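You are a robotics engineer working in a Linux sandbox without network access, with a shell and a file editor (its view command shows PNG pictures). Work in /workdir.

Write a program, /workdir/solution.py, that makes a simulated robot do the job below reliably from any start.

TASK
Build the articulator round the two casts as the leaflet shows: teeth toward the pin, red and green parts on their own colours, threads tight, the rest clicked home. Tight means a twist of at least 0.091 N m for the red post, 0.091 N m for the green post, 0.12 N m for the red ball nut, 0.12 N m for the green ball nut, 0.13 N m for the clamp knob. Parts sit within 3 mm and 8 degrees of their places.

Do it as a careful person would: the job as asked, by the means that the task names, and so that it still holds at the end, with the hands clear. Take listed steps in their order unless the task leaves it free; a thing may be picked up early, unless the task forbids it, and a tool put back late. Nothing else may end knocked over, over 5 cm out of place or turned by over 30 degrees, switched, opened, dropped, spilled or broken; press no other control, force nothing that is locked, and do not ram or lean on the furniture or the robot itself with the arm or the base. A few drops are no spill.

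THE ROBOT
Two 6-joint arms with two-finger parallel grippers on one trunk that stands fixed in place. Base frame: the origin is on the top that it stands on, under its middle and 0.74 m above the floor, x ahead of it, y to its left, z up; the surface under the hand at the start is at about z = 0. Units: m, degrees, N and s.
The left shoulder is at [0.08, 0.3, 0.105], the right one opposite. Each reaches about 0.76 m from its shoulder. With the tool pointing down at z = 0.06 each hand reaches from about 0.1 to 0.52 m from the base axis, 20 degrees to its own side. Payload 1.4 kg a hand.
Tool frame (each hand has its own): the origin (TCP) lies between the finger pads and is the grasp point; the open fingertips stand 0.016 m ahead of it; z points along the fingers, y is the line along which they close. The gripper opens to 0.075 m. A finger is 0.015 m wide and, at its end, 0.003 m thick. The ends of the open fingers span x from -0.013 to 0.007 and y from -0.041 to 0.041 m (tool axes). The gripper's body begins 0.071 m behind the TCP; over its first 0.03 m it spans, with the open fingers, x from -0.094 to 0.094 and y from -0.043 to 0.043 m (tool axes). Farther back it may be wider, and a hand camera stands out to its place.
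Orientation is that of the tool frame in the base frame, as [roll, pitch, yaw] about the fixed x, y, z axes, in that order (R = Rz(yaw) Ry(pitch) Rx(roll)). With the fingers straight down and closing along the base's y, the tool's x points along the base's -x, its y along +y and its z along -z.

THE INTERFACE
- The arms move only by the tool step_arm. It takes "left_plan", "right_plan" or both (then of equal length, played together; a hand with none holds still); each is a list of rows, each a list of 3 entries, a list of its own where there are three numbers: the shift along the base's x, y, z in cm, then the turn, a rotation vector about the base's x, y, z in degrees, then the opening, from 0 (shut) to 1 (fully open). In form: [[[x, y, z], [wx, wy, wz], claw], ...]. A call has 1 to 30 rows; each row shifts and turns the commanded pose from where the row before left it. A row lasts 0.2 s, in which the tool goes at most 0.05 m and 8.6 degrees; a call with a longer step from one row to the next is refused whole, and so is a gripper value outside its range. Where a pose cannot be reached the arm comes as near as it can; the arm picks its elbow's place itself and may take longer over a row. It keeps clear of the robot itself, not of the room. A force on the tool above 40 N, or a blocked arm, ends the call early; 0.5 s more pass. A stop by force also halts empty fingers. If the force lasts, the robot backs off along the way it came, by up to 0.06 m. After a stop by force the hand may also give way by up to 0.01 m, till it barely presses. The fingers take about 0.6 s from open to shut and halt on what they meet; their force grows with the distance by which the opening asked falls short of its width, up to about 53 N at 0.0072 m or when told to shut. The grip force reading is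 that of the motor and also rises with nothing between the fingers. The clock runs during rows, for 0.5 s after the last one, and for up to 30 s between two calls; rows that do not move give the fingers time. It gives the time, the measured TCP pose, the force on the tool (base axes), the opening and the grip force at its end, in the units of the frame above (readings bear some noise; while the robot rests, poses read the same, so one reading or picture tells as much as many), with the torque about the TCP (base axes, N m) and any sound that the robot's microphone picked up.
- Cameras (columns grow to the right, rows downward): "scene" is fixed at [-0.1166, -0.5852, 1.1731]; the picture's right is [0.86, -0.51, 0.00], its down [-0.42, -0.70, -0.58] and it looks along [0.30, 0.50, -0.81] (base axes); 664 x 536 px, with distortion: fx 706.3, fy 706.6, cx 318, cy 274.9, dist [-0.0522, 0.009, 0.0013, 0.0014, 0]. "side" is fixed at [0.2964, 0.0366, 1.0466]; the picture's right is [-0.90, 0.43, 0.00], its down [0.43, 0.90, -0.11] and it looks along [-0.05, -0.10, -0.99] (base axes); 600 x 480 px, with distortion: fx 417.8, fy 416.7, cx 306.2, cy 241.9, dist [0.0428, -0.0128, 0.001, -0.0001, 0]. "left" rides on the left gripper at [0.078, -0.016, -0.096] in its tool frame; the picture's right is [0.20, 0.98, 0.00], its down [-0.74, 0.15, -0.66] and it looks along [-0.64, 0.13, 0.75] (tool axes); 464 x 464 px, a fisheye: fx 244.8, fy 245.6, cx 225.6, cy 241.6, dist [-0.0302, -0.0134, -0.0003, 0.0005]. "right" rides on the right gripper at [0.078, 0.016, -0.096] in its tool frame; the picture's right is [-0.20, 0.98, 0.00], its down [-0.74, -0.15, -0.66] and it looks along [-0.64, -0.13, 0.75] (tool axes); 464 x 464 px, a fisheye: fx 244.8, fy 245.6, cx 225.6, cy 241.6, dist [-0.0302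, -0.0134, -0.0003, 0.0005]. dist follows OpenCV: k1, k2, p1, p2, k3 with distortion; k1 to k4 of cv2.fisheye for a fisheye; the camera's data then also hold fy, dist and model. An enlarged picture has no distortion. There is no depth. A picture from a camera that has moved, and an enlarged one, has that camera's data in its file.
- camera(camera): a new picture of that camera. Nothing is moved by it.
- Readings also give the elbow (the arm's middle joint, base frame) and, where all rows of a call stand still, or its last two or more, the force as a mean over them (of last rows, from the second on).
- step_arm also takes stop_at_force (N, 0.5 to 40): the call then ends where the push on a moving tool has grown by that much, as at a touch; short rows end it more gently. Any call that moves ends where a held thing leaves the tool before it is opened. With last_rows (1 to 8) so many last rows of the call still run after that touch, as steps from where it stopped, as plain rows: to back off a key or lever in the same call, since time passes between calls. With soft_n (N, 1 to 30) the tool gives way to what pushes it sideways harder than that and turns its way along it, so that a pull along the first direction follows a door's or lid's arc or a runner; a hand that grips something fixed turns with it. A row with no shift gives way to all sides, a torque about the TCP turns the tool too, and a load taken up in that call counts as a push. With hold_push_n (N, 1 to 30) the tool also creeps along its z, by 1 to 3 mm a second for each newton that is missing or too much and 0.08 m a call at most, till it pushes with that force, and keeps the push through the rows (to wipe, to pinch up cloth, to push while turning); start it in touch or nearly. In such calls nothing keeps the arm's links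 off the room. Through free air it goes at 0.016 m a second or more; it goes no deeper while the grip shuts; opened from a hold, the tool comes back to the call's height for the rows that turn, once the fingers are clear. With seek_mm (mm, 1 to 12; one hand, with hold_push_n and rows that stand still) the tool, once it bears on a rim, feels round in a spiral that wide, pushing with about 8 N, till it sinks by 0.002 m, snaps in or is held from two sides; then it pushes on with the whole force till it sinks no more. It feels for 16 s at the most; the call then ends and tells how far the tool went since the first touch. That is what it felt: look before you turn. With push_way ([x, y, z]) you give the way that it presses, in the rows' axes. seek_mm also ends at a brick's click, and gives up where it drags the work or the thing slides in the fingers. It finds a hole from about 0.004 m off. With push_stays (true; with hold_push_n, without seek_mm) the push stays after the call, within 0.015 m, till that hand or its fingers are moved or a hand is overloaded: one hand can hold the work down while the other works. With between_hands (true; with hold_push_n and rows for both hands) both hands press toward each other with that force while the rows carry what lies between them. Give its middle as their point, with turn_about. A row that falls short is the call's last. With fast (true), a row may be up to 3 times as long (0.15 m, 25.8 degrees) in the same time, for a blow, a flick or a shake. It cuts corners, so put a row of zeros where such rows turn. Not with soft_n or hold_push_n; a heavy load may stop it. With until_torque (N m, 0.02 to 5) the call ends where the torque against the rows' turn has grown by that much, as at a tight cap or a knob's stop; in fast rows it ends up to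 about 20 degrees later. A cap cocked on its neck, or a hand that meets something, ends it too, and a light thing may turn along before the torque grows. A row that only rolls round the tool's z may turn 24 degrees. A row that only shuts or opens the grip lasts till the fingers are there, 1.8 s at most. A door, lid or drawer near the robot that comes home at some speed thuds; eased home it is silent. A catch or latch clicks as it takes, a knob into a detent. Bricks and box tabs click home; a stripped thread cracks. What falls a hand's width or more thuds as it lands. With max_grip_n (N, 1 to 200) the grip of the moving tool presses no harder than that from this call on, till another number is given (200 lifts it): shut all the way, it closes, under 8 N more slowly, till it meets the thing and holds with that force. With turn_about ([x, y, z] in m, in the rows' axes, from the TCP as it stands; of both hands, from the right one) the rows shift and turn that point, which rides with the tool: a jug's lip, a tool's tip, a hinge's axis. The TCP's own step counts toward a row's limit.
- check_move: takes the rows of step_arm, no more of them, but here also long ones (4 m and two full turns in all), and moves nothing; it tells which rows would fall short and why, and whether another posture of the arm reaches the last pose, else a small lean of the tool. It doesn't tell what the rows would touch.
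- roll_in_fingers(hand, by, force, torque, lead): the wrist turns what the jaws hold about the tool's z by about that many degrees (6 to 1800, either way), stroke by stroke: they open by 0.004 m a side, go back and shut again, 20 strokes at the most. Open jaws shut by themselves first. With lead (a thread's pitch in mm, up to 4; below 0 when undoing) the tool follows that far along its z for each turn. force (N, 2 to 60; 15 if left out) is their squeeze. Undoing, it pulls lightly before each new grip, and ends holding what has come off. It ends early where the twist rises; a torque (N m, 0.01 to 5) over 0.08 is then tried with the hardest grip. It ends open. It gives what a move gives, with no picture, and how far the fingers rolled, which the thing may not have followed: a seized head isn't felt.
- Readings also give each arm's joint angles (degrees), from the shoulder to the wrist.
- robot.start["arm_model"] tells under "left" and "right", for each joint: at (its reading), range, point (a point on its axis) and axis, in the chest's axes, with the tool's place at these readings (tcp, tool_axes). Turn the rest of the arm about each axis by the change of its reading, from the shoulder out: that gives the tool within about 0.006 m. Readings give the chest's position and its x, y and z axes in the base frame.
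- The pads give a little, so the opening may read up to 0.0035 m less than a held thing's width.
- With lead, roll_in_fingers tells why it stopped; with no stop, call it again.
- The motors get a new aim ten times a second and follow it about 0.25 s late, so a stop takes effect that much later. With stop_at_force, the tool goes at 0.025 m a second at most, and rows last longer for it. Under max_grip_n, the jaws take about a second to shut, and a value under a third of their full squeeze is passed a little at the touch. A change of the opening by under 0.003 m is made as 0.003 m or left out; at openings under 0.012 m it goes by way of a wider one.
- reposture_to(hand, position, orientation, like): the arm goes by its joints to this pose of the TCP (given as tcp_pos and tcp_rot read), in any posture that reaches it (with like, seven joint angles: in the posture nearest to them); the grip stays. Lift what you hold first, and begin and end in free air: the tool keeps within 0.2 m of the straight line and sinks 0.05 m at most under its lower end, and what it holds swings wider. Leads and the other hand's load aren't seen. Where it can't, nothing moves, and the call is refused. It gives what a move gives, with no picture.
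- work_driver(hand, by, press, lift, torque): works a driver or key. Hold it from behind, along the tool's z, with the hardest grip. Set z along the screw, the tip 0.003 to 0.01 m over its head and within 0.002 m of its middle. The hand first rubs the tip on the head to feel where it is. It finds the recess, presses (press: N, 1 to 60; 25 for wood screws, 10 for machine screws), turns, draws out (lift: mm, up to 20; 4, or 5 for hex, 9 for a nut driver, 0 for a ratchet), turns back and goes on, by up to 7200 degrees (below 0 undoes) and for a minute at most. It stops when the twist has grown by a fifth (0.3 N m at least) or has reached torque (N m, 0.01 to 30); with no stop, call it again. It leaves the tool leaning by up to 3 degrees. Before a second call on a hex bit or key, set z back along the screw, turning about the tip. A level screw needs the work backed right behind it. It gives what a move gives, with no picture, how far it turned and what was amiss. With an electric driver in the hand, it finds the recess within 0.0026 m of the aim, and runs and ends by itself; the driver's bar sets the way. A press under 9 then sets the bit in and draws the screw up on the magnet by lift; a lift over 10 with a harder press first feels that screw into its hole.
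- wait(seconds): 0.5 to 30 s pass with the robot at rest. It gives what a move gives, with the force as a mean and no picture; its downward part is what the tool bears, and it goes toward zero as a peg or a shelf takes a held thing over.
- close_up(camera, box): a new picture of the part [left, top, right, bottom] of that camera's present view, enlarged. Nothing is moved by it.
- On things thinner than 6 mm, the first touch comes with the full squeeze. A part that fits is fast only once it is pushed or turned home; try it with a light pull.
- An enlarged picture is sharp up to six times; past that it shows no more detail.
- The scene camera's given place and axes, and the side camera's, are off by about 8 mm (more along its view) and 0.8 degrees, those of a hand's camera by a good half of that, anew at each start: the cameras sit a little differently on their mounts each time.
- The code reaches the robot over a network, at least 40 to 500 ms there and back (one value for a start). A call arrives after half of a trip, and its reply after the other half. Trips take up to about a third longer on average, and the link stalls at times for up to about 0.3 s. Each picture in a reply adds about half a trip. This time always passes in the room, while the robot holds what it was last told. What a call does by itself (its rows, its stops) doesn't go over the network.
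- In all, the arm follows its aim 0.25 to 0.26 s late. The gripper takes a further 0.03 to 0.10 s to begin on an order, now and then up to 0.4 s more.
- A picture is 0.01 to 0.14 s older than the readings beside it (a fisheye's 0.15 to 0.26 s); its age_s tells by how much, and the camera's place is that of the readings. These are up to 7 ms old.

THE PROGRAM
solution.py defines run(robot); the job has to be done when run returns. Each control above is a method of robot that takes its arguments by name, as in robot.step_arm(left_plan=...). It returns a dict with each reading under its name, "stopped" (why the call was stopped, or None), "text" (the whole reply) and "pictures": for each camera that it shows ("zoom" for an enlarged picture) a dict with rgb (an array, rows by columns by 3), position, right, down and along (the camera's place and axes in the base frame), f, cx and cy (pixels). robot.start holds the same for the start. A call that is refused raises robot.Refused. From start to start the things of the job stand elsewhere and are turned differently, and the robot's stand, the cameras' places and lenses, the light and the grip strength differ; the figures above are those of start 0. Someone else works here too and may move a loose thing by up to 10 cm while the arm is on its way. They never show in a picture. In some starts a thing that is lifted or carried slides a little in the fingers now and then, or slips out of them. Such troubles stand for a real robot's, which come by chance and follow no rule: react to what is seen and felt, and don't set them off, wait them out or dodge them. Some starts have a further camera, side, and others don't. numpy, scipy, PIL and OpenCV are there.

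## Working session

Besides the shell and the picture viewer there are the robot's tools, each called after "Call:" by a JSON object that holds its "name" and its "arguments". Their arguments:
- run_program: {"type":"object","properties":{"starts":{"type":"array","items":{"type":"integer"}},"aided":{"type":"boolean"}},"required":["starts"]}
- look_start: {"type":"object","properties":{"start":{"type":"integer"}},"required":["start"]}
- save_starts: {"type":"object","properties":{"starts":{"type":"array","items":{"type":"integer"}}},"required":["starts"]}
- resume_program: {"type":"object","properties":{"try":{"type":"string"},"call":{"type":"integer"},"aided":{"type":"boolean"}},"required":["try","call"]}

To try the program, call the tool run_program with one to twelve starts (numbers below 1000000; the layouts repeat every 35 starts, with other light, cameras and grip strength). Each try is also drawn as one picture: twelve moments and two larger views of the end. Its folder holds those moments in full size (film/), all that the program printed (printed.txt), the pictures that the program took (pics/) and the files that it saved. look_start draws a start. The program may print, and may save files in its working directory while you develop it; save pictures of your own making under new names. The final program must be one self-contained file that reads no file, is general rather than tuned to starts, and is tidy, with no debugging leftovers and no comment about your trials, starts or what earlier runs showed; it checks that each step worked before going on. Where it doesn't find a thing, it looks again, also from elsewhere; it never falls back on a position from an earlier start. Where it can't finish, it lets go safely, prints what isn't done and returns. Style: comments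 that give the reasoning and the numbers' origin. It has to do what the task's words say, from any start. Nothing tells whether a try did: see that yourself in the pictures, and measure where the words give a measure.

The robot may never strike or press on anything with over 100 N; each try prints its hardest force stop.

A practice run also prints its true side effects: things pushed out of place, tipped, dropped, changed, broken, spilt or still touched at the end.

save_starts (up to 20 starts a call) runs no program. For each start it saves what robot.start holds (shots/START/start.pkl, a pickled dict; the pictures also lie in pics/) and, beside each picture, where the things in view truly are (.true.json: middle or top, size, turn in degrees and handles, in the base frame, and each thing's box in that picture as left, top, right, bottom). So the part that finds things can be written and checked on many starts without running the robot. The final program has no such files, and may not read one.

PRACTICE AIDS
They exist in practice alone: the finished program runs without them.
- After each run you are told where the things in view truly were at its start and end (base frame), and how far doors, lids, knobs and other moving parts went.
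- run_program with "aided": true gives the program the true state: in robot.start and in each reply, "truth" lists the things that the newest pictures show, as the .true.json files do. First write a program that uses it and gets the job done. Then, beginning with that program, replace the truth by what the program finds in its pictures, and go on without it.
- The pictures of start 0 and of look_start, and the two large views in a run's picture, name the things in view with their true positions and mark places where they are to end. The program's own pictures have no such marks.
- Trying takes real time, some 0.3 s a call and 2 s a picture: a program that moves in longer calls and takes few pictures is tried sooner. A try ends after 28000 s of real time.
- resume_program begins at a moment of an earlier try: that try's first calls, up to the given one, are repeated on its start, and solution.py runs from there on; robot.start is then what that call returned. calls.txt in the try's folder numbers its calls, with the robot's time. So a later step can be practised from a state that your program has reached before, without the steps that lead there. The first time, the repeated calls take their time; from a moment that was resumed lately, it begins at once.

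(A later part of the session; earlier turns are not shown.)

```bash
cd /workdir; cat src/66_plan.py src/22_hand.py
```

```text
# ======================================================================================
# Planning: which hand takes a part and how, where it is set down if it has to change hands or be
# turned over, and which way the arm goes. Prices are in units of "somewhat awkward".
# ======================================================================================

FINGER_PLAY = 5 * MM                                    # between an open finger and the part
SWEEP_PLAY = 5 * MM                                     # more opening, for swinging back round a part
DRAW = 0.035                                            # straight up, this frees the guide pin from its sleeve
SHORT = 4 * MM                                          # the last aiming is done this far above a touch
REGRIP = 4.0                                            # the price of setting a part down on the way

Move = namedtuple("Move", "arm take width place final")  # take: the grip; place: the part's pose after it


def opening_for(width):
    return np.minimum(width + 2 * FINGER_PLAY, FULL_OPENING)


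def leans(grips):
    return np.arccos(-grips.pose[:, 2, 2].clip(-1, 1))


def spun(part, T):
    """The poses that look the same as T. The first of a round part has its y level."""
    first = math.atan2(T[2, 1], T[2, 0]) if part.spins == ROUND else 0.0
    return T @ pose(rotation=rot(np.outer(first + np.arange(part.spins) * 2 * math.pi / part.spins, Z)))


def tool_prices(bench, arm, part, places, grips, widths, lift, exact=True):
    """The price of each of the grips on a part that has the pose of the same number; the hand must
    also be able to rise by lift. Unless exact, nothing but the bench top counts as in the way."""
    tools = places @ grips
    prices = np.full(len(tools), np.inf)
    keep = np.flatnonzero(tools[:, 2, 2] < -0.25)
    q = inverse(arm.side, tools[keep])
    room = np.minimum(arm.room(q), arm.room(inverse(arm.side, shifted(tools[keep], Z * lift))))
    keep, q, room = (array[room > 2 * DEG] for array in (keep, q, room))
    local = finger_spheres(opening_for(widths[keep]))
    fingers, hand = placed(tools[keep], local), placed(tools[keep], hand_spheres(arm.side))
    low, bulk = ((spheres[..., 2] - spheres[..., 3]).min(-1) for spheres in (fingers, hand))
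    fine = (low > 0.8 * MM) & (bulk > 3 * MM)
    keep, q, room, local, fingers, bulk = (array[fine] for array in (keep, q, room, local, fingers, bulk))
    if not len(keep):
        return prices
    tilt = np.arccos(-tools[keep, 2, 2].clip(-1, 1))
    reach = np.linalg.norm((tools[keep, :3, 3] - ARM_BASE[arm.side])[:, :2], axis=1)
    price = (tilt / (45 * DEG)) ** 2 + 2 * ramp(room, 12 * DEG, 2 * DEG) ** 2 + (np.abs(reach - 0.3) / 0.2) ** 2
    price += 0.3 * (q[:, 4] / (45 * DEG)) ** 2 + 3 * ramp(arm.from_shunned(q), 35 * DEG, 10 * DEG)
    if exact:
        touch = bench.clearance(fingers, [part])
        beside = np.min([bench.clearance(fingers + (0, 0, rise, 0), [part]) for rise in (0.005, 0.02, 0.04)], 0)
        own = apply(grips[keep], local[..., :3])
        own = (part.shape.distance(own.reshape(-1, 3)).reshape(own.shape[:2]) - local[..., 3]).min(1)
        things, robot = bench.arm_clearances(arm, q, fingers, bench.robot_besides(arm, arm.partner.parking), [part])
        bulk = np.minimum(things, robot - SELF_GAP)
        price += 3 * ramp(beside, 6 * MM, 0) ** 2 + 8 * ramp(robot, SHYNESS + CAP, SELF_GAP)
        price[(np.minimum(touch, beside) < 0.6 * MM) | (own < FINGER_PLAY - 1.5 * MM) | (bulk < 3 * MM)] = np.inf
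    prices[keep] = price + 3 * ramp(bulk, CAP, 0) ** 2
    return prices


def grip_prices(bench, part, T, lift, wanted=None, exact=True):
    """For each arm and each grip on a part at T: the price, and the pose like T that it is had at."""
    places, grips = spun(part, T), part.grips
    prices = np.full((len(bench.arms), len(places), len(grips.pose)), np.inf)
    for number, arm in enumerate(bench.arms):
        asked = np.ones(prices.shape[1:], bool) if wanted is None else np.tile(wanted[number], (len(places), 1))
        # The pads must close on the part's sides at about the same height.
        asked &= np.abs(places[:, 2, :3] @ grips.pose[:, :3, 1].T) < (0.2 if part.spins == ROUND else 0.75)
        spin, grip = np.nonzero(asked)
        if len(spin) and np.linalg.norm(T[:2, 3] - ARM_BASE[arm.side][:2]) < 0.75:
            prices[number, spin, grip] = tool_prices(bench, arm, part, places[spin], grips.pose[grip],
                                                     grips.width[grip], lift, exact)
    return prices.min(1), places[prices.argmin(1)]


def free_places(bench, part):
    """Poses in which a part can be set down on bare bench, each with the price of its being cramped."""
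    room = bench.room
    taken = room.taken | room.outline(bench.located([part]), 0)
    free = cv2.distanceTransform((~taken).astype(np.uint8), cv2.DIST_L2, 5) * room.CELL

    def free_at(points):
        cells = room.cells(points).round().astype(int).clip(0, np.subtract(room.shape, 1))
        return free[cells[..., 0], cells[..., 1]]
    spots = at_height(np.mgrid[0.08:0.45:0.012, -0.55:0.55:0.012].reshape(2, -1).T, 0)
    worth = np.minimum(free_at(spots), part.shape.radius + 0.035) - 0.06 * np.hypot(spots[:, 0] - 0.24, spots[:, 1])
    places = []
    for _ in range(7):
        spot = spots[worth.argmax()]
        worth[np.linalg.norm(spots - spot, axis=1) < 0.07] = -1
        for up, price in part.layings:
            turns = 1 if abs(up[2]) > 0.999 and part.spins == ROUND else 8
            for T in shifted(part.resting(up, np.arange(turns) * 2 * math.pi / turns), spot):
                gap = free_at(apply(T, part.shape.spheres[:, :3])).min()
                if gap > 0.012:
                    places.append((T, price + 2 * ramp(gap, 0.035, 0.012)))
    return places


def plan_move(bench, part, seat):
    """The first move of the cheapest way to bring a part to its seat, or without a seat just out of the
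    way; None if there is none."""
    grips = part.grips
    start, start_poses = grip_prices(bench, part, part.T, DRAW)
    start = start + grips.price

    def move(total, poses, final):
        arm, grip = np.unravel_index(total.argmin(), total.shape)
        return Move(bench.arms[arm], inv(part.T) @ start_poses[arm, grip] @ grips.pose[grip], grips.width[grip],
                    poses[arm, grip] @ grips.pose[grip], final)
    if np.isinf(start.min()):
        return None
    goal = np.full(start.shape, np.inf)
    if seat is not None:
        goal, goal_poses = grip_prices(bench, part, seat, part.travel + SHORT)
        # A leaning hand sees the seat badly, and its soft wrist cannot push straight down.
        goal += (leans(grips) / (22 * DEG)) ** 2
        direct = start + goal
        if direct.min() <= start.min() + (goal + grips.price).min() + REGRIP:
            return move(direct, goal_poses, True) if np.isfinite(direct.min()) else None
    # Each free place is first priced roughly, and exactly once it comes out as the best first stop.
    places = free_places(bench, part)
    stops = np.array([grip_prices(bench, part, T, DRAW, exact=False)[0] + price for T, price in places])
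    exact = {}
    while len(places):
        ahead, onward = goal, np.zeros(len(places))
        for _ in range(3 if seat is not None else 0):
            onward = (stops + ahead + grips.price).min((1, 2)) + REGRIP
            ahead = np.minimum(goal, (stops + onward[:, None, None]).min(0))
        totals = (start + stops).min((1, 2)) + onward
        best = totals.argmin()
        if totals[best] >= (start + goal).min():
            break
        if best in exact:
            return move(start + stops[best], exact[best], False)
        T, price = places[best]
        prices, exact[best] = grip_prices(bench, part, T, DRAW)
        stops[best] = prices + price
    return move(start + goal, goal_poses, True) if np.isfinite((start + goal).min()) else None


def plan_push(bench, part):
    """The arm, and the most upright tool pose that has the shut fingertips on top of a mounted part."""
    spins, tips = np.meshgrid(np.arange(ROUND) * 2 * math.pi / ROUND, np.arange(-30, 31, 7.5) * DEG)
    axes = rot(np.outer(spins, Z)) @ rot(np.outer(tips, Y)) @ TOOL_DOWN
    pushes = pose(part.shape.high[2] * Z - axes @ TIP, axes)
    prices = np.array([tool_prices(bench, arm, part, part.T[None], shifted(pushes, Z * (SHORT + 2 * MM)),
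                                   np.full(len(pushes), -2 * FINGER_PLAY), SHORT) for arm in bench.arms])
    arm, number = np.unravel_index((prices + (tips.ravel() / (10 * DEG)) ** 2).argmin(), prices.shape)
    if np.isinf(prices.min()):
        raise Setback(f"no hand can push the {part.name}")
    return bench.arms[arm], pushes[number]


def drawn_up(q, lean, wrist):
    """The same bearing with the forearm rising a little, so that the hand is 0.2 m or more up."""
    return np.array([q[0], lean * DEG, (69 - lean) * DEG, wrist * DEG, 0, q[5]])


def plan_route(bench, arm, goal, tries=25):
    """A joint path to the goal that keeps clear of everything, by way of drawn-up postures if need be."""
    start = arm.wrist.q
    routes = [(start, goal)]
    for lean, wrist in itertools.product((-30, -10, 15), (80, 45)):
        first, last = drawn_up(start, lean, wrist), drawn_up(goal, lean, wrist)
        routes += [(start, (first + last) / 2, goal), (start, first, goal), (start, last, goal), (start, first, last, goal)]
    for rise in (0.04, 0.09):
        first, last = (inverse_leaning(arm.side, shifted(forward(arm.side, q), Z * rise)) for q in (start, goal))
        if arm.room(np.array([first, last])).min() > 0:
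            middle = drawn_up((start + goal) / 2, -10, 60)
            routes += [(start, first, last, goal), (start, first, middle, last, goal), (start, last, goal),
                       (start, first, goal)]
    routes.sort(key=lambda route: np.linalg.norm(np.diff(route, axis=0), axis=1).sum())
    # Where none of these will do, as between the other arm and the articulator, one picked at random may.
    for scatter in np.random.default_rng(0).normal(0, 18 * DEG, (tries, 2, 6)):
        first, last = np.clip((start, goal) + scatter, JOINT_LOW + 10 * DEG, JOINT_HIGH - 10 * DEG)
        routes += [(start, first, drawn_up(goal, -20, 60), goal), (start, drawn_up(start, -20, 60), last, goal),
                   (start, first, last, goal)]
    best, least = None, -np.inf
    for stations in routes:
        path = joint_line(*stations)
        gaps = bench.moving_clearances(arm, path)
        # The ends are as close to things as they are; from there the gap has to widen.
        tips = forward(arm.side, path)[:, :3, 3]
        due = [gaps[:, [end]] - 3 * MM + 0.15 * np.linalg.norm(tips - tips[end], axis=1) for end in (0, -1)]
        spare = (gaps - np.minimum(np.minimum(*due), CAP - 2 * MM)).min()
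        if spare >= 0:
            return path
        if spare > least and gaps[0].min() > min(gaps[0, 0], gaps[0, -1], 6 * MM) - 2 * MM:
            best, least = path, spare
    if best is None:
        raise Setback("there is no free way for the arm")
    return best


def edges_shown(bench, arm, q, part, spheres):
    """How much of the edges near the foot of a part, and of what carries it, an arm's camera would see."""
    tool = forward(arm.side, q)
    view = View(np.zeros((8, 8, 3)), 800, (0, 0), Node(tool @ arm.camera.mount.value), 1.0)
    view.blockers = np.vstack([spheres, placed(tool, PALM_SPHERES)])
    # The fingers are taken as 6 mm more and less open too, since the hand stops only near its goal.
    bodies = [body for body in bench.bodies() if body not in arm.fingers] + [
        Body(body.shape, tool @ shifted(body.value, Y * shift)) for body in arm.fingers for shift in (-6 * MM, 6 * MM)]
    amounts = []
    for body in (part, part.on):
        edges = Edges(view, body, list(dict.fromkeys(bodies + [body])), 12.0, everywhere=True)
        nearness = np.exp(-np.linalg.norm(apply(body.T, edges.points) - part.T[:3, 3], axis=1) / 0.06)
        amounts.append(edges.due @ nearness / edges.scale)
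    return amounts


def plan_viewpoint(bench, arm, part, other_sight, later):
    """The way to a new posture from which an arm's camera sees the foot of a part and its seat as much across
    another line of sight as may be, clear of the spheres that the other arm will fill later. Or None."""
    def clear_of_other(q):
        bulk = [arm.ends(q), placed(forward(arm.side, q), hand_spheres(arm.side)), link_spheres(arm.side, q)]
        return gap_between(np.concatenate(bulk, 1), later)
    foot = part.T[:3, 3]
    bearing = math.atan2(*(foot - ARM_BASE[arm.side])[1::-1])
    q = np.random.default_rng(0).uniform((-55, -50, 40, -75, -65, -105), (55, 75, 168, 80, 65, 105), (20000, 6)) * DEG
    q[:, 0] += bearing
    cameras = forward(arm.side, q) @ arm.camera.mount.value
    eyes = cameras[:, :3, 3]
    distance, sights = np.linalg.norm(foot - eyes, axis=1), unit(foot - eyes)
    # Enlarged six times, a pixel is 0.7 mrad; nearer than 0.2 m the shapes' own errors matter more.
    doubt = np.hypot(distance, 0.2) / (np.linalg.norm(np.cross(sights, other_sight), axis=1) + 0.05)
    doubt *= 1 + 2 * (sights[:, 2] + 0.35) ** 2         # heights show best from 20 degrees over the level
    doubt[((sights * cameras[:, :3, 2]).sum(1) < math.cos(35 * DEG)) | (distance < 0.13) | (arm.room(q) < 5 * DEG)
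          | (np.linalg.norm(eyes - arm.camera.T[:3, 3], axis=1) < 0.08)] = np.inf
    best = np.argsort(doubt)[:min(800, np.isfinite(doubt).sum())]
    if len(best):
        best = best[(clear_of_other(q[best]) > 0.055) & (bench.moving_clearances(arm, q[best]).min(0) > 0.017)][:90]
    if not len(best):
        return None
    spheres = bench.robot_besides(arm, arm.partner.wrist.q)
    shown = np.array([edges_shown(bench, arm, q[k], part, spheres) for k in best])
    shown = shown / (shown.max(0) + 1e-9) + (0.01, 0.2)
    free = np.array([(bench.room.distance(np.linspace(eyes[k], foot, 40)[:-6]) > 0).all() for k in best])
    for k in best[np.argsort(doubt[best] / (shown[:, 0] * np.sqrt(shown[:, 1]) * (0.1 + free)))][:12]:
        with contextlib.suppress(Setback):
            path = plan_route(bench, arm, q[k], tries=0)
            if clear_of_other(path).min() > 0.035:      # so that the way back stays open too
                return path
    return None


def plan_putting_down(bench, arm):
    """The move that sets down what an arm holds, in the grip that it has. If the part has slid, the
    fingertips may stand out below it, and it has to drop by that much."""
    part, free = arm.load, free_places(bench, arm.load)
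    for drop, exact in ((2 * MM, True), (8 * MM, True), (8 * MM, False), (20 * MM, False)):
        options = []
        for T, price in free:
            places = shifted(spun(part, T), Z * drop)
            grips = np.tile(inv(part.value), (len(places), 1, 1))
            prices = tool_prices(bench, arm, part, places, grips, np.full(len(places), arm.held_width + 4 * MM), DRAW, exact)
            options.append((price + prices.min(), places[prices.argmin()] @ grips[0]))
        price, place = min(options, key=lambda option: option[0], default=(np.inf, None))
        if np.isfinite(price):
            return Move(arm, inv(part.value), arm.held_width, place, False)
    raise Setback(f"there is no room to put the {part.name} down")


def plan_strokes(bench, part, seat):
    """The arm, width and tool poses of the longest sweep that turns a seated part clockwise."""
    grips, best = part.grips, None
    upright = np.flatnonzero(leans(grips) < 16 * DEG)
    places = seat @ pose(rotation=rot(np.outer(-np.arange(72) * 5 * DEG, Z)))
    for arm, grip in itertools.product(bench.arms, upright):
        many = np.tile(grips.pose[grip], (72, 1, 1))
        prices = tool_prices(bench, arm, part, places, many, np.full(72, grips.width[grip] + SWEEP_PLAY), 2 * MM)
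        first = np.argmax(prices)                       # joint 6 cannot make a whole turn, so there is a gap
        runs, count = ndimage.label(np.roll(prices, -first) < 4.5)
        for number in range(1, count + 1):
            spins = (np.flatnonzero(runs == number) + first) % 72
            spins = spins[max(0, len(spins) - 41) // 2:][:41]
            worth = len(spins) / 12 - prices[spins].mean() - grips.price[grip] - 8.5 * leans(grips)[grip]
            if len(spins) > 5 and (best is None or worth > best[0]):
                best = worth, arm, grips.width[grip], places[spins] @ grips.pose[grip]
    if best is None:
        raise Setback("no hand can turn the " + part.name)
    return best[1:]


# The robot's bulk, as spheres (x, y, z, radius), measured in the fixed cameras' pictures. The big ones
# have a few millimetres to spare, since a degree of error moves them more than it does the fingertips.

# Sections of a finger in mm: tool z, its inner and outer face from the gripping plane, and its heel in x.
FINGER_SECTIONS = np.array([(16, 0, 2.75, -4.5), (2.5, 0, 5.15, -16.8), (-11.3, 0.85, 7.65, -29.3),
                            (-39, 2.5, 19.2, -54.6), (-53, 3.4, 25, -95)])
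FINGER_FRONT = 6.5
TIP = np.array([0.001, 0.0, 0.016])                     # the middle between the fingertips, in tool axes


def blade_spheres():
    spheres = []
    for z in (14.6, 12, 8.5, 4, -2, -9, -17, -26, -36, -47):
        inner, outer, heel = (np.interp(-z, -FINGER_SECTIONS[:, 0], FINGER_SECTIONS[:, k]) for k in (1, 2, 3))
        radius = (outer - inner) / 2
        spheres += [(x, inner + radius, z, radius) for x in np.linspace(heel + radius, FINGER_FRONT - radius, 4)]
    return np.array(spheres + [(x, 14, -60, 14) for x in (-83, -63, -43, -23, -3)]) * MM


BLADE_SPHERES = blade_spheres()
PALM_SPHERES = np.array([(x, y, -78, 16) for x in (-83, -63, -43, -23, -3) for y in (-34, -11, 11, 34)]
                        + [(-44, 0, z, 34) for z in (-105, -130, -166)]) * MM


def placed(T, spheres):
    centres = apply(T, spheres[..., :3])
    return np.concatenate([centres, np.broadcast_to(spheres[..., 3:], centres.shape[:-1] + (1,))], -1)


def gap_between(spheres, others):
    """The least gap from each of a stack of sphere lists to one other list."""
    flat = spheres.reshape(-1, 4)
    gaps = (cdist(flat[:, :3], others[:, :3]) - others[:, 3]).min(1) - flat[:, 3]
    return gaps.reshape(spheres.shape[:-1]).min(-1)


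def finger_spheres(opening):
    """Both blades in tool axes, for one opening or a stack of them."""
    blade = BLADE_SPHERES + np.multiply.outer(opening, (0, 0.5, 0, 0))[..., None, :]
    return np.concatenate([blade, blade * (1, -1, 1, 1)], -2)


def hand_spheres(side):
    """The palm and the camera in tool axes."""
    way = 1 if side == "right" else -1
    camera = np.array([(85, 16 * way, -105, 23)] + [(x, x / 6 * way, x * 0.3 - 131, 11) for x in (0, 20, 40, 60)]) * MM
    return np.vstack([PALM_SPHERES, camera])


LINK_SPHERES = [np.linspace((0, 0, 0, 0.04), (0, 0, UPPER_ARM, 0.047), 7),
                np.linspace((-0.058, 0, 0.014, 0.045), (0, 0, FOREARM, 0.04), 7),
                np.array([(0, 0, 0.037, 0.04), (-0.03, 0, WRIST, 0.042), (-0.058, 0, WRIST, 0.042)])]


def link_spheres(side, q):
    """Upper arm, forearm and wrist link, with the motor that stands out from it, in base axes."""
    return np.concatenate([placed(T, spheres) for T, spheres in zip(link_frames(side, q), LINK_SPHERES)], -2)


# The mast between the arms, and the arms' feet with their plates.
STAND_SPHERES = np.array([(-0.33 * z, 0, z, 0.05 if z < 0.1 else 0.03) for z in np.arange(0.02, 0.9, 0.03)]
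                         + [(0.06, y, z, 0.05) for y in (-0.3, 0.3) for z in (0.02, 0.06, 0.1)])
PLATE_SPHERES = np.array([(x, y + d, 0, 0.022) for x in (0.035, 0.06, 0.085) for y in (-0.3, 0.3)
                          for d in np.linspace(-0.085, 0.085, 7)])
```

```bash
cd /workdir; cat src/70_hands.py src/80_job.py
```

```text
# ======================================================================================
# Handling parts. Every touch is aimed by a picture that shows the hand and the part together.
# ======================================================================================

STANDOFF = 0.035                                        # from where a part or a seat is first looked at
PAD_GIVE = 4.5 * MM                                     # the task allows the pads 3.5 mm
# A held part may slide, mostly along the pads and round the line of closing (tool axes).
SLIDE = np.array([2 * MM, 0.3 * MM, 2 * MM, 0.6 * DEG, 4 * DEG, 0.6 * DEG])


def twin_near(part, T, like):
    """Of the poses that look the same as T, the one that is nearest to another."""
    turn, step = yaw_of(inv(T) @ like), 2 * math.pi / part.spins
    return T @ pose(rotation=rot(Z * (turn if part.spins == ROUND else round(turn / step) * step)))


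def top_of(part):
    return apply(part.T, part.shape.hull)[:, 2].max()


class Hands:
    def __init__(self, bench):
        self.bench, self.belief = bench, bench.belief

    def check_load(self, arm):
        part = arm.load
        if part is not None and arm.width < arm.held_width - PAD_GIVE:
            self.let_go(arm)
            part.score = 0.0
            raise Setback(f"the {part.name} is not in the fingers")

    def go(self, arm, path, **options):
        done = arm.follow(path, **options)
        self.check_load(arm)
        if not done:
            reached = np.linalg.norm(path - arm.wrist.q, axis=1).argmin()
            arm.shunned.append(path[min(reached + 4, len(path) - 1)])
            raise Setback("the arm was stopped")

    def rise(self, arm, height):
        self.go(arm, arm.line_to(shifted(arm.wrist.T, Z * height)), speed=0.012)

    def descend(self, arm, T):
        """Lines the tool up over a pose before it goes down to it."""
        over = shifted(T, Z * max(arm.wrist.T[2, 3] - T[2, 3], 0))
        if np.linalg.norm(difference(over, arm.wrist.T)[:2]) > 4 * MM and over[2, 3] > T[2, 3] + 3 * MM:
            self.go(arm, arm.line_to(over), speed=0.008)
        self.go(arm, arm.line_to(T), speed=0.008)

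    def park(self, arm):
        if np.abs(arm.wrist.q - arm.parking).max() > 6 * DEG:
            self.go(arm, plan_route(self.bench, arm, arm.parking))

    def travel(self, arm, q):
        if not arm.room(q) > -2 * DEG:
            raise Setback("the arm does not reach")
        self.park(arm.partner)
        self.go(arm, plan_route(self.bench, arm, q))

    @staticmethod
    def above(arm, part, T):
        """The posture straight above a tool pose in which the fingertips are clear of a part."""
        return inverse_leaning(arm.side, shifted(T, Z * max(top_of(part) + 0.012 - apply(T, TIP)[2], STANDOFF)))

    def see(self, camera, groups, points, margin=0.012):
        """Fits each group to a new picture of the points. Tells for each whether it was found."""
        view = self.bench.look(camera, points, margin)
        # The fingers' width vouches for a held part, so less of its edges will do.
        least = [0.7 * FOUND if isinstance(group[0].parent, Wrist) else FOUND for group in groups]
        return [view is not None and (self.bench.observe(view, group, share) or 0) >= share
                for group, share in zip(groups, least)]

    def see_part(self, arm, part):
        doubt = math.sqrt(np.trace(self.belief.doubt(part, arm.camera)[:3, :3]))
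        return self.see(arm.camera, [[part]], apply(part.T, part.shape.hull), 0.008 + 2 * doubt)[0]

    def see_load(self, arm):
        for scale in (1, 3):
            self.belief.loosen(arm.load, scale * SLIDE)
            if self.see_part(arm, arm.load):
                return
        raise Setback(f"the {arm.load.name} cannot be made out in the fingers")

    def close_in(self, arm, goal, point, watch, tolerance, radius):
        """Stops just above the tool pose goal(), and sets the other joints so that joint 2 alone will bring
        a point (tool axes) and all within a radius of it there. Returns the angle for joint 2."""
        self.descend(arm, shifted(goal(), Z * SHORT))
        for tries_left in range(4, -1, -1):
            watch()
            here, there = apply(arm.wrist.T, point), apply(goal(), point)
            turns = arm.fine_turns(here, there - here, difference(goal(), arm.wrist.T)[5])
            others = turns * (1, 0, 1, 1, 1, 1)
            step = arm.point_jacobian(here) @ others
            if not tries_left or np.linalg.norm(step[:2]) + abs(step[5]) * radius < tolerance:
                break
            if np.linalg.norm(step[:3]) > 6 * MM:
                self.descend(arm, shifted(goal(), Z * SHORT))
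            else:
                if here[2] + min(step[2], 0) - there[2] < 1.5 * MM:
                    others[1] = turns[1] + SHORT / arm.point_jacobian(here)[2, 1]
                arm.creep(others)
        return turns[1]

    def approach(self, move, part):
        """Goes above a part and looks at it. Tells whether the move that was planned still suits."""
        arm, before = move.arm, part.T
        arm.opening = float(opening_for(move.width))
        self.travel(arm, self.above(arm, part, part.T @ move.take))
        self.bench.allow_for_nudge(part)
        if not self.see_part(arm, part):
            part.score = 0.0
            part.duds.append(part.T[:3, 3])
            raise Setback(f"the {part.name} is not where it was")
        self.bench.rest_on_support(part)
        if part.spins == ROUND:                         # pictures tell nothing of its spin
            part.value = twin_near(part, part.T, before)
        step = difference(part.T @ move.take, before @ move.take)
        return np.linalg.norm(step[:3]) < 7 * MM and np.linalg.norm(step[3:]) < 8 * DEG

    def pick(self, move, part):
        arm = move.arm
        angle = self.close_in(arm, lambda: part.T @ move.take, TIP, lambda: self.see_part(arm, part), 0.9 * MM, 0.01)
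        arm.creep(angle * np.eye(6)[1])
        arm.set_grip(0, max_grip_n=200)
        arm.load, arm.held_width, part.turned = part, move.width, 0.0
        self.belief.hand_over(part, arm.wrist)
        # Closing centres the part and squares it to the pads; it hardly moves it along them.
        self.belief.loosen(part, [1 * MM, 3 * MM, 0.7 * MM, 2 * DEG, 1.5 * DEG, 2 * DEG])
        self.check_load(arm)
        if arm.width > move.width + 3 * MM:
            self.let_go(arm)
            raise Setback(f"the fingers have not closed on the {part.name}")
        if part.spins == ROUND:
            site, line = apply(part.T, part.shape.middle * Z), arm.wrist.T[:3, 1]
            self.belief.state(part, site, line, (arm.wrist.T[:3, 3] - site) @ line, 0.7 * MM, arm.wrist)
        self.rise(arm, DRAW + 5 * MM)
        self.see_load(arm)

    def let_go(self, arm, parent=None):
        part, arm.load = arm.load, None
        arm.set_grip(opening_for(arm.held_width))
        self.belief.hand_over(part, parent)
        self.belief.loosen(part, np.repeat([1.5 * MM, 2 * DEG], 3))

    def withdraw(self, arm, part):
        self.rise(arm, max(top_of(part) + 0.012 - apply(arm.wrist.T, TIP)[2], 0.03))

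    def set_down(self, move, part):
        arm, place = move.arm, move.place @ inv(move.take)
        self.travel(arm, inverse_leaning(arm.side, shifted(move.place, Z * STANDOFF)))
        self.belief.loosen(part, SLIDE)
        self.see_part(arm, part)
        self.descend(arm, shifted(twin_near(part, place, part.T) @ inv(part.value), Z * SHORT))
        corners, tips = apply(part.T, part.shape.hull), placed(arm.wrist.T, finger_spheres(arm.width))
        drop = min(corners[:, 2].min(), (tips[:, 2] - tips[:, 3]).min()) + 1 * MM
        arm.sink(-drop / arm.point_jacobian(corners.mean(0))[2, 1])
        arm.relax()
        self.let_go(arm)
        self.withdraw(arm, part)
        self.belief.loosen(part, np.repeat([4 * MM, 5 * DEG], 3))
        if not self.see_part(arm, part):
            part.score = 0.0
            raise Setback(f"the {part.name} has not stayed where it was put")
        self.bench.rest_on_support(part)


# ======================================================================================
# The job.
# ======================================================================================

ATTEMPTS = 10


def vantage(arm, point):
    """A posture high over the bench, from which the hand's camera looks down at a point."""
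    way = point - ARM_BASE[arm.side]
    return drawn_up((math.atan2(way[1], way[0]), 0, 0, 0, 0, 0), np.interp(np.hypot(*way[:2]), (0.2, 0.45), (-32, 15)), 83)


class Job(Fitter):
    def __init__(self, robot):
        super().__init__(Bench(robot))
        self.move = None                                # the one that was begun last

    def look_over(self, camera, tile, parts=None, thorough=False):
        view = self.bench.look(camera, np.vstack([tile + square_around(TILE - 0.01), tile + 0.1 * Z]))
        if view is not None:
            self.bench.recheck(view)
            self.bench.search(view, tile, parts or self.bench.missing(), thorough)

    def survey(self):
        bench = self.bench
        for arm in bench.arms:
            tips = [(FINGER_FRONT * MM, way * (arm.width / 2 + out), z) for way in (-1, 1)
                    for out, z in ((0, 0.016), (0.016, -0.035))]
            self.see(arm.camera, [arm.fingers], apply(arm.wrist.T, tips))
            self.go(arm, joint_line(arm.wrist.q, drawn_up(arm.wrist.q, 15, 83), arm.parking))
        tiles = sorted(TILES, key=lambda tile: np.hypot(1.5 * (tile[0] - 0.3), tile[1]))
        for camera in bench.fixed[::-1]:
            bench.glimpse(camera)
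            for tile in tiles:
                if camera.sees(tile):
                    self.look_over(camera, tile)
        for arm in bench.arms:
            own = [tile for tile in TILES if tile[1] * ARM_BASE[arm.side][1] > 0
                   and np.linalg.norm((tile - ARM_BASE[arm.side])[:2]) > 0.12]
            for tile in sorted(own, key=lambda tile: -vantage(arm, tile)[0] * ARM_BASE[arm.side][1]):
                self.go(arm, joint_line(arm.wrist.q, vantage(arm, tile)))
                self.look_over(arm.camera, tile)
                bench.glimpse(arm.camera)
            self.go(arm, joint_line(arm.wrist.q, arm.parking))
        bench.room.carve(bench.located())
        bench.frame.home = True

    def find(self, part):
        """Seeks a part that is not where it was: nearby first, and in its usual ways of lying first."""
        bench = self.bench
        near = part.T[:3, 3] * (1, 1, 0)
        tiles = [near] + sorted(TILES, key=lambda tile: np.linalg.norm(tile - near))
        for count, thorough in ((5, False), (7, True), (len(tiles), False), (len(tiles), True)):
            for tile in tiles[:count]:
                arm = bench.arms[int(tile[1] < 0)]
                if np.linalg.norm((tile - ARM_BASE[arm.side])[:2]) < 0.15:
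                    arm = arm.partner
                self.travel(arm, vantage(arm, tile))
                for camera in [arm.camera, *bench.fixed]:
                    if part.score < SURE and camera.sees(tile):
                        self.look_over(camera, tile, [part], thorough)
                if part.score >= SURE:
                    break
            if part.score >= (LIKELY if thorough else SURE):
                return bench.room.forget([part])
        raise Setback(f"the {part.name} is nowhere to be seen")

    def find_articulator(self):
        """What has been built so far hides the lower frame, so it is sought as one thing."""
        bench, shape = self.bench, Shape()
        for part in bench.assembly():
            shape.include(part.shape, part.seat[:3, 3])
        whole = Part("articulator", shape.finish(), BLUE, (0, 0, 0))
        whole.value = bench.frame.value
        self.find(whole)
        bench.frame.value, bench.frame.score = whole.value, whole.score
        self.belief.add(bench.frame, free_spread(whole.T, 5 * MM, 0.5 * MM))
        bench.room.forget(bench.assembly())

    def carry(self, part, seat):
        """Picks a part up, and sets it down again unless the hold suits its seat. Tells whether a hold is
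        possible at all."""
        move = plan_move(self.bench, part, seat)
        if move is not None:
            self.move = move
            if self.approach(move, part):
                self.pick(move, part)
                if not move.final:
                    self.set_down(move, part)
        return move is not None

    def fetch(self, part):
        """Gets a part into a hold that suits its seat, first clearing away what lies on or against it."""
        bench = self.bench
        for _ in range(12):
            if part.score < LIKELY:
                self.find(part)
            riders = bench.touching(bench.frame, -3 * MM * Z, 0) + bench.touching(part, -3 * MM * Z, 0)
            if any(self.carry(other, None) for other in riders if other is not part) or self.carry(part, seat_of(part)):
                if self.move.arm.load is part:
                    return
            elif part.cramped < 2 or not any(self.carry(other, None) for other in bench.touching(part, 0, 0.03)):
                if part.cramped == 3:
                    part.score = 0.0                    # perhaps it does not lie as it seemed to
                    raise Setback(f"no hand can take the {part.name}")
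                part.cramped += 1
                bench.room.give_way(part.T[:3, 3])
        raise Setback(f"the {part.name} cannot be brought into a hold that suits")

    def install(self, part):
        bench, cameras = self.bench, None
        if bench.frame.score < LIKELY:
            self.find_articulator()
        if part.parent is not bench.frame:
            if not isinstance(part.parent, Wrist):
                self.fetch(part)
            cameras = self.mate(self.move, part)
        arm = self.move.arm
        # A click is proof enough, and so is a part that the fingers have felt at its seat in two strokes.
        if not (part.clicked or part.turned > 1.5 * FIRM_STROKE):
            self.check_seat(arm, part, SEATED if part.loose else part.travel, cameras)
        self.park(arm.partner)
        if part.thread:
            self.tighten(part)
        elif not part.loose:
            for _ in range(2):
                arm = arm if part.clicked else self.push_home(part)
            if not part.clicked:                        # if it is down, it has been clicked home unheard
                self.check_seat(arm, part, 1.5 * MM)
                self.park(arm.partner)
        bench.settle(part)
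        part.home = True

    def clear_hands(self, keep=None):
        """Gets the hands away from whatever they are at, and empties them of all but one part."""
        bench = self.bench
        for arm in bench.arms:
            arm.relax()
            if arm.load is not None and on_pegs(arm.load):
                self.let_go(arm, bench.frame)
            # Whatever the fingers are round, or have put a part into, straight up is the way out.
            for _ in range(3):
                if bench.moving_clearances(arm, arm.wrist.q[None])[0, 0] < 0.012:
                    with contextlib.suppress(Setback):
                        self.rise(arm, 0.025)
        for arm in sorted(bench.arms, key=lambda arm: bool(self.move and arm is self.move.arm)):
            if arm.load not in (None, keep):
                self.set_down(plan_putting_down(bench, arm), arm.load)
            if arm.load is None:
                self.park(arm)

    def persist(self, part):
        for arm in self.bench.arms:
            arm.shunned.clear()
        for attempt in range(ATTEMPTS):
            try:
                if attempt:
                    self.clear_hands(keep=part if attempt % 2 and self.move and self.move.final else None)
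                return self.install(part)
            except Setback as setback:
                print(f"{part.name}, attempt {attempt + 1}: {setback}")
                for arm in self.bench.arms:             # so that it is done in another way the next time
                    if np.abs(arm.wrist.q - arm.parking).max() > 20 * DEG:
                        arm.shunned.append(arm.wrist.q)
        raise Setback(f"the {part.name} could not be fitted")

    def finish(self):
        for _ in range(3):
            with contextlib.suppress(Setback):
                return self.clear_hands()


def run(robot):
    job = Job(robot)
    try:
        job.survey()
        for part in job.bench.parts[1:]:
            job.persist(part)
    except Setback as setback:
        print("Given up:", setback)
    job.finish()
    left = [part.name for part in job.bench.parts[1:] if not part.home]
    print("Not done: " + ", ".join(left) if left else "The articulator is built.")
```

```bash
cd /workdir; cat src/74_fit.py src/38_kit.py
```

```text
# ======================================================================================
# Fitting parts to the articulator. A peg's chamfer forgives 1.3 mm, and one camera is less sure than
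# that along its line of sight, so the idle hand watches from the side.
# ======================================================================================

SEATED = 2.6 * MM                                       # the task allows 3 mm
CLICK_FORCES = 6 * np.arange(1, 7)                      # N: the task's push fits take up to about 25
PITCH = 1 * MM                                          # a post takes four turns for its 4 mm
PAD_FRICTION = 0.46                                     # from the torque at which a gripped post slips
RUNNING_GRIP = 14                                       # N: twice what turns a free thread without slip
SLIPPING_TWIST = 0.5                                    # N m: a firm grip gives way here, and spares the thread
IDLE_TWIST, TWIST_MARGIN = 0.2, 0.08                    # N m: the most that friction feigns, and twice its noise
FIRM_STROKE = 40 * DEG


def seat_of(part):
    return part.on.T @ inv(part.on.seat) @ part.seat


def height_of(part):
    return part.T[2, 3] - seat_of(part)[2, 3]


def on_pegs(part):
    return (part.on.home and np.linalg.norm((part.T - seat_of(part))[:2, 3]) < 2.5 * MM and part.T[2, 2] > 0.98
            and -3 * MM < height_of(part) < part.stages[-1] - 1 * MM)


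def turns_left(part):
    return part.thread / PITCH * 2 * math.pi - part.turned


class Fitter(Hands):
    def see_seat(self, part, *cameras):
        """Looks at a part and at the articulator round its seat. Tells how often each was found."""
        self.bench.start_afresh()
        self.belief.loosen(part, 0.6 * SLIDE if isinstance(part.parent, Wrist) else np.repeat([1.5 * MM, 1 * DEG], 3))
        found = []
        for camera in cameras:
            seat = seat_of(part)[:3, 3]
            points = np.vstack([apply(part.T, part.shape.hull).clip(seat - 0.07, seat + 0.07),
                                part.T[:3, 3] + square_around(0.025), seat + square_around(0.035) - 0.02 * Z])
            found.append(self.see(camera, [self.bench.assembly([part]), [part]], points))
        return np.sum(found, 0)[::-1]

    def see_mounted(self, arm, part):
        self.bench.start_afresh()
        self.bench.settle(part, height_of(part))
        points = np.vstack([apply(part.T, part.shape.hull), seat_of(part)[:3, 3] + square_around(0.03)])
        return self.see(arm.camera, [self.bench.assembly([part]) + [part]], points)[0]

    def see_articulator(self, camera, screw=None):
        """A wide look, for when the camera has just come or the frame may have been pushed, or have been
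        dragged clockwise round a screw. Tells whether it was found."""
        bench, frame = self.bench, self.bench.frame
        before, pivot = frame.value, (screw or frame).T[:3, 3]

        def share_at(turn):
            frame.value = pose(pivot, rot(Z * turn * DEG)) @ shifted(before, -pivot)
            found, count = fit(self.belief, view, bench.assembly(), bench.bodies(), rounds=2).sum(0)
            self.belief.reject()
            return found / (count + 5) - 0.001 * abs(turn)
        for attempt in range(1 if screw else 0, 3):
            bench.allow_for_nudge(frame)
            view = bench.look(camera, np.vstack([apply(part.T, part.shape.hull) for part in bench.assembly()]), 0.015)
            if view is None:
                break
            least = FOUND + 0.02 if attempt else SURE
            if attempt:
                share_at(max((0, 6, -6, -12, -18, -24, -30)[:7 if screw else 4], key=share_at))
            if (bench.observe(view, bench.assembly(), least, rounds=2) or 0) >= least:
                return True
            frame.value = before
            if attempt:
                bench.doubt_camera(camera)
        return False

    def need_articulator(self, *cameras):
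        """No hand goes down to the articulator, and nothing is judged by it, unless it has been seen."""
        if not any(self.see_articulator(camera) for camera in cameras):
            self.bench.frame.score = 0.0
            raise Setback("the articulator is not where it was")

    def witnesses(self, arm, part, drop=0.0):
        """Brings the other hand to watch a part, out of the way of this one as it goes down by drop and
        up again. Returns the cameras that there are to watch with."""
        other, sight = arm.partner, unit(part.T[:3, 3] - arm.camera.T[:3, 3])
        later = [inverse_leaning(arm.side, shifted(arm.wrist.T, Z * rise)) for rise in (-drop, -drop / 2, 0, 0.04)]
        later = np.vstack([spheres(q) for q in later if not np.isnan(q).any() for spheres in (arm.spheres, arm.ends)])
        for _ in range(3):
            path = plan_viewpoint(self.bench, other, part, sight, later)
            if path is None:
                break
            self.go(other, path)
            other.relax()
            if self.see_articulator(other.camera) and self.see_seat(part, other.camera).all():
                return [other.camera, arm.camera]
            other.shunned.append(other.wrist.q)
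        return [other.camera, arm.camera, *self.bench.fixed]

    def mate(self, move, part):
        """Brings a held part down over its pegs as far as it goes, and leaves it there. Returns the cameras."""
        arm = move.arm

        def goal(height, offset=0.0):
            return shifted(twin_near(part, seat_of(part), move.place @ part.value), Z * height + offset) @ inv(part.value)

        def watch():
            if not self.see_seat(part, *cameras)[1]:
                self.need_articulator(*cameras)
        self.travel(arm, inverse_leaning(arm.side, goal(part.travel + 0.025)))
        self.see_load(arm)
        self.need_articulator(arm.camera, *self.bench.fixed)
        self.descend(arm, goal(part.travel + 0.012))
        cameras = self.witnesses(arm, part, part.travel + 0.012)
        watch()
        clicks = arm.clicks
        for stage in part.stages:
            # Twice where the pictures say, and then round about that place.
            for offset in at_height(np.vstack([np.zeros((2, 2)), circle(1.3 * MM, 5)]), 0):
                angle = self.close_in(arm, lambda: goal(stage, offset), part.value[:3, 3], watch, 0.45 * MM,
                                      0.0 if part.spins == ROUND else 0.7 * part.shape.radius)
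                foot = part.T[:3, 3]
                arm.sink(angle - min(stage - part.thread, 7 * MM) / arm.point_jacobian(foot)[2, 1], arm.bias_for(foot, -3 * Z))
                self.check_load(arm)
                watch()
                if arm.clicks > clicks or height_of(part) < stage - 1.5 * MM:
                    break
                self.rise(arm, 0.008)
                self.see_load(arm)
            else:
                raise Setback(f"the {part.name} does not go on")
        if part.stages[-1] - part.thread > 10 * MM:
            self.go(arm, arm.line_to(goal(part.thread)), speed=0.004, push=(part.T[:3, 3], -2 * Z))
        if not (part.thread or part.loose) and arm.wrist.T[2, 2] < -math.cos(20 * DEG):
            self.press(arm, part.T[:3, 3], CLICK_FORCES[:4], clicks)    # any harder, and it slides in the fingers
        arm.ease_off()
        self.let_go(arm, self.bench.frame)
        part.clicked = arm.clicks > clicks
        self.withdraw(arm, part)
        return cameras

    @staticmethod
    def press(arm, point, forces, clicks):
        """Pushes straight down at a point, harder and harder till more than so many clicks have been heard."""
        start, second = arm.wrist.reading, np.eye(6)[1]
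        for force in forces:
            aim = np.where(second, arm.wrist.reading + arm.lag(second), start + arm.resting_lead())
            aim += arm.bias_for(point, -force * Z)
            if arm.clicks > clicks or not arm.send([(aim + inverse(arm.side, arm.aim)) / 2, aim, aim]):
                break

    def check_seat(self, arm, part, highest, cameras=None):
        """Makes sure that a part sits on its pegs, no higher than that over its seat. If it does not seem
        to, it is looked at from elsewhere too before it counts as lying loose."""
        for attempt in range(4):
            if attempt == 2 or cameras is None:
                cameras = self.witnesses(arm, part)
            seen, framed = self.see_seat(part, *cameras)
            if seen and framed and on_pegs(part) and height_of(part) < highest:
                return self.bench.settle(part, max(height_of(part), 0))
            if not framed:
                self.need_articulator(*cameras)
            self.belief.loosen(part, np.repeat([3 * MM, 6 * DEG], 3))
        self.belief.hand_over(part, None)
        raise Setback(f"the {part.name} does not sit on its pegs")

    def push_home(self, part):
        """Presses on top of a part with the shut fingers. Returns the arm."""
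        arm, push = plan_push(self.bench, part)
        push = inv(seat_of(part)) @ part.T @ push
        arm.opening = 0.0
        self.travel(arm, self.above(arm, part, seat_of(part) @ push))
        self.need_articulator(arm.camera, *self.bench.fixed)
        angle = self.close_in(arm, lambda: seat_of(part) @ push, TIP, lambda: self.see_mounted(arm, part), 0.8 * MM, 0.0)
        clicks, tip = arm.clicks, apply(arm.wrist.T, TIP)
        arm.sink(angle - 2 * MM / arm.point_jacobian(tip)[2, 1], arm.bias_for(tip, -3 * Z))
        self.press(arm, apply(arm.wrist.T, TIP), CLICK_FORCES, clicks)
        arm.ease_off()
        part.clicked = arm.clicks > clicks
        self.withdraw(arm, part)
        return arm

    def stroke(self, arm, part, width, angle, push=0, limit=None):
        """Turns a part clockwise with one grip. A firm stroke also pushes, which keeps the frame from
        turning along, and reads the twist till it has twice been over a limit. Returns these readings."""
        opening, axis, twists = arm.opening, seat_of(part)[:3, 3], []
        arm.set_grip(0, max_grip_n=SLIPPING_TWIST / (PAD_FRICTION * width) if push else RUNNING_GRIP)
        if abs(arm.width - width) > PAD_GIVE:
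            arm.set_grip(opening)
            raise Setback(f"the fingers have missed the {part.name}")
        turns = np.linspace(0, angle, 2 + int(angle / (5.1 * DEG)))
        tools = pose(axis - np.outer(turns / (2 * math.pi), Z * PITCH), rot(np.outer(-turns, Z))) @ shifted(arm.wrist.T, -axis)
        path = inverse(arm.side, tools)
        last = max(1, np.cumprod(arm.room(path) > -1 * DEG).sum() - 1)
        if push:
            for last in range(1, last + 1):
                arm.follow(path[last - 1:last + 1], speed=0.012, push=(axis, -push * Z))
                # The torque that is reported takes in the friction of the big joints, and the wind-up of
                # joint 6 takes in any sideways push; their mean is good to 0.04 N m.
                wind_up = (arm.lead() - arm.bias_for(axis, -push * Z))[5]
                twists.append((arm.torque[2] + STIFFNESS[5] * wind_up) / 2)
                if np.greater(twists, limit).sum() == 2:
                    break
        else:
            arm.follow(path[:last + 1], push=(axis, 0 * Z))
        part.turned += turns[last] + difference(tools[last], arm.wrist.T)[5]
        arm.ease_off()
        arm.set_grip(opening)
        self.bench.settle(part, max(turns_left(part), 0) / (2 * math.pi) * PITCH)
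        return np.sort(twists)

    def tighten(self, part):
        """Screws a part down in strokes: a light grip runs it nearly home by the count of its turns, and a
        firm one goes on till the twist has risen by more than the task asks in two strokes on end."""
        frame = self.bench.frame
        arm, width, tools = plan_strokes(self.bench, part, seat_of(part))
        sweep = shifted(tools, -seat_of(part)[:3, 3])
        # With the fingers in the arm's plane, the friction of joints 2 and 3 does not show as a twist.
        middle = np.abs(inverse(arm.side, tools[:max(1, len(tools) - 8)])[:, 5] + FIRM_STROKE / 2).argmin()

        def tool(number):
            return shifted(sweep[number], seat_of(part)[:3, 3] + Z * max(turns_left(part), 0) / (2 * math.pi) * PITCH)

        def swing_to(number):
            """Goes round the part with open fingers, and looks to set them right again."""
            path = inverse(arm.side, shifted(tool(slice(None)), Z * MM))
            now = np.abs(path[:, 5] - arm.wrist.q[5]).argmin()
            self.go(arm, path[np.linspace(now, number, 2 + abs(number - now)).round().astype(int)], speed=0.12, fast=True)
            if self.see_mounted(arm, part):
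                here, there = apply(arm.wrist.T, TIP), apply(tool(number), TIP)
                if np.linalg.norm(there - here) > 1.5 * MM:
                    arm.creep(arm.fine_turns(here, there - here, 0) * (1, 1, 1, 1, 1, 0))
        arm.opening = float(opening_for(width + SWEEP_PLAY))
        self.travel(arm, self.above(arm, part, tool(middle)))
        self.need_articulator(arm.camera, *self.bench.fixed)
        arm.creep(self.close_in(arm, lambda: tool(middle), TIP, lambda: self.see_mounted(arm, part), 1 * MM, 0.0) * np.eye(6)[1])
        push, hard = 12, 0
        idle = min(np.median(self.stroke(arm, part, width, FIRM_STROKE, push, 2 * IDLE_TWIST)), IDLE_TWIST)
        for _ in range(60):
            if turns_left(part) > 30 * DEG:
                swing_to(0)
                self.stroke(arm, part, width, min(turns_left(part) - 20 * DEG, (len(sweep) - 1) * 5 * DEG))
        for _ in range(20):                             # two whole turns, in case the light grip has slipped
            swing_to(middle)
            heading, enough = yaw_of(frame.T), idle + part.twist + TWIST_MARGIN
            twists = self.stroke(arm, part, width, FIRM_STROKE, push, enough)
            if twists[-1] > enough - TWIST_MARGIN:
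                self.see_articulator(arm.camera, part)
            # Where the frame turns along the thread is at its end, and only a harder push gives more twist.
            dragged = wrapped(heading - yaw_of(frame.T)) > 8 * DEG
            push = min(push + 4 * dragged, 20)
            hard = hard + 1 if twists[-2:][0] > enough - 0.7 * TWIST_MARGIN * dragged else 0
            if hard == 2:
                self.withdraw(arm, part)
                frame.score *= self.see_articulator(arm.camera, part)
                return
        raise Setback(f"the {part.name} does not get tight")


# ======================================================================================
# The kit: where each part belongs, how it may lie about, and where it can be held.
# ======================================================================================

ROUND = 24                                              # a round part is tried in so many spins


def leaning(degrees):
    """Which way is up, in the axes of a part that has fallen over by an angle about its x."""
    return rot(X * degrees * DEG) @ Z


Grips = namedtuple("Grips", "pose width price")


def grips_at(sites, is_round):
    """The tool poses, in a part's axes, that hold it at the sites: from every side round the line of
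    closing and to several depths. Deep holds at the first site are the cheapest."""
    grips = []
    for number, (point, line, width, (least, most)) in enumerate(sites):
        for angle, flip in itertools.product(np.arange(-180, 180, 7.5), (0,) if is_round else (0, 180)):
            axes = swing(Y, line) @ rot(Y * angle * DEG) @ TOOL_DOWN @ rot(Z * flip * DEG)
            for depth in np.linspace(least, most, 1 + min(5, round((most - least) / 1.3))):
                grips.append((pose(np.multiply(point, MM) + axes @ (Z * depth * MM - TIP), axes), width * MM,
                              0.3 * number + math.exp((least - depth) / 3)))
    return Grips(*map(np.array, zip(*grips))) if grips else None


class Part(Body):
    """Lengths are given in millimetres.

    seat: its place in the lower frame, and the part that carries it.
    spins: how many turns about z leave it the same.
    rests: which way may be up when it lies about, the usual ways first; rare ones follow after None.
    grips: the point between the pads, the line of closing, the width, and the range of how far the
        fingertips may pass that point.
    travel: how far it goes down from first meeting a peg to its seat; thread: how much of that is screwed.
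    twist: what the task asks of a thread, in N m.
    layings: the ways, besides the first of rests, that it may be set down for a new grip.
    loose: it neither screws nor clicks, but is held by later parts.
    """

    def __init__(self, name, shape, colour, seat, on=None, spins=1, rests=(0,), grips=(), travel=0, thread=0,
                 twist=0.0, layings=(), loose=False):
        super().__init__(shape, pose(0.27 * X))         # till it is seen, the search for it begins mid-bench
        self.name, self.colour, self.on, self.spins, self.loose = name, colour, on, spins, loose
        self.seat, self.stages, self.thread = pose(np.multiply(seat, MM)), np.ravel(travel) * MM, thread * MM
        self.travel = self.stages[0]
        self.usual = list(rests).index(None) if None in rests else len(rests)
        self.rests = [leaning(rest) if np.isscalar(rest) else rest for rest in rests if rest is not None]
        self.layings = [(self.rests[0], 0.0)] + [(leaning(angle), 1.0) for angle in layings]
        self.grips = grips_at(grips, spins == ROUND)
        self.small = shape.radius < 0.025 or spins == ROUND   # such a one often lies on top of another
        self.score, self.home, self.clicked = 0.0, False, False
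        self.twist, self.turned = twist, 0.0
        self.cramped = 0                                # how often there seemed to be no room to take it
        self.duds = []                                  # where it seemed to be, but was not from close by

    def resting(self, up, yaws):
        """Its poses with that way up and its middle over the origin, one for each of the yaws."""
        rotation = swing(up, Z) if up[2] > -0.999 else rot(X * math.pi)
        place = -rotation @ self.shape.middle
        place[2] = -(self.shape.hull @ up).min()
        return pose(rotation=rot(np.outer(yaws, Z))) @ pose(place, rotation)


def kit():
    """The parts in the order of the leaflet."""
    disc = (0, 38, None, 180, 90, 142)
    frame = Part("lower frame", lower_frame(), BLUE, (0, 0, 0))
    posts = [Part(name + " post", post(colour), colour, (x, 56, 16), frame, ROUND, (0, None, 90),
                  [((0, 0, 50), Y, 16, (4, 17))], travel=11, thread=4, twist=0.091, layings=(90,))
             for name, colour, x in (("red", RED, -50), ("green", GREEN, 50))]
    bar = Part("cross bar", cross_bar(), STEEL, (0, 56, 78), frame, 2, (0, None, 90),
               [((x, 0, 3.9), Y, 19.8, (0, 3)) for x in (0, -25, 25)], travel=17, loose=True)
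    nuts = [Part(name + " ball nut", ball_nut(colour), colour, (x, 56, 86), on, ROUND, (90, 108, 0),
                 [((0, 0, 6.5), Y, 17.7, (1.5, 8))], travel=9, thread=6, twist=0.12)
            for name, colour, x, on in (("red", RED, -50, posts[0]), ("green", GREEN, 50, posts[1]))]
    plate_grips = [((0, 0, 4), X, 58, (0, 12)), ((0, 0, 4), Y, 50, (0, 12))]
    black = Part("black plate", black_plate(), BLACK, (0, 0, 16), frame, 2, (0, None, 180, 90), plate_grips,
                 travel=7, layings=(90,), loose=True)
    table = Part("pin table", pin_table(), WHITE, (0, -64, 16), frame, ROUND, disc,
                 [((0, 0, 5.5), Y, 28, (1.5, 8))], travel=6, layings=(90, 97))
    lower = Part("lower cast", lower_cast(), YELLOW, (0, 0, 24), black, 1, (0, None, 180, -90),
                 [((0, 5, 6), X, 59.4, (1.5, 12)), ((0, 0, 6), Y, 54, (1.5, 12))], travel=5, layings=(-90,), loose=True)
    upper = Part("upper cast", upper_cast(), WHITE, (0, 0, 56), lower, 1, (0, None, 180, -90),
                 [((0, 5, 30), X, 58.6, (3, 12)), ((0, 0, 30), Y, 53.4, (3, 12))], travel=5, layings=(-90,), loose=True)
    orange = Part("orange plate", orange_plate(), ORANGE, (0, 0, 93), upper, 1, (0, None, 139, -139, 90),
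                  plate_grips, travel=5, layings=(90,), loose=True)
    top = Part("upper frame", upper_frame(), BLUE, (0, 0, 101), orange, 1, (0, None, 180, -90),
               [((0, 15, 6.5), X, 40, (1.5, 12))], travel=(22, 9), layings=(-90,), loose=True)
    pin = Part("guide pin", guide_pin(), YELLOW, (0, -64, 26), top, ROUND, (0, None, -87),
               [((0, 0, 96), Y, 13.8, (3, 8))], travel=(88, 60, 30), loose=True)
    knob = Part("clamp knob", clamp_knob(), BLACK, (0, 0, 114), orange, ROUND, disc,
                [((0, 0, 8.5), Y, 25.6, (2, 7))], travel=9, thread=6, twist=0.13, layings=(90, 97))
    support = Part("support pin", support_pin(), BLACK, (0, 46, 114), top, ROUND, (90, None, 0),
                   [((0, 0, 22), Y, 12, (1.5, 12))], travel=7)
    caps = [Part("joint cap", joint_cap(), YELLOW, (x, 56, 114), top, ROUND, (0, 38, 180, None, 90, 142),
                 [((0, 0, 4.5), Y, 22, (0, 8))], travel=6, layings=(90, 97)) for x in (-50, 50)]
    return [frame, *posts, bar, *nuts, black, table, lower, upper, orange, top, pin, knob, support, *caps]
```

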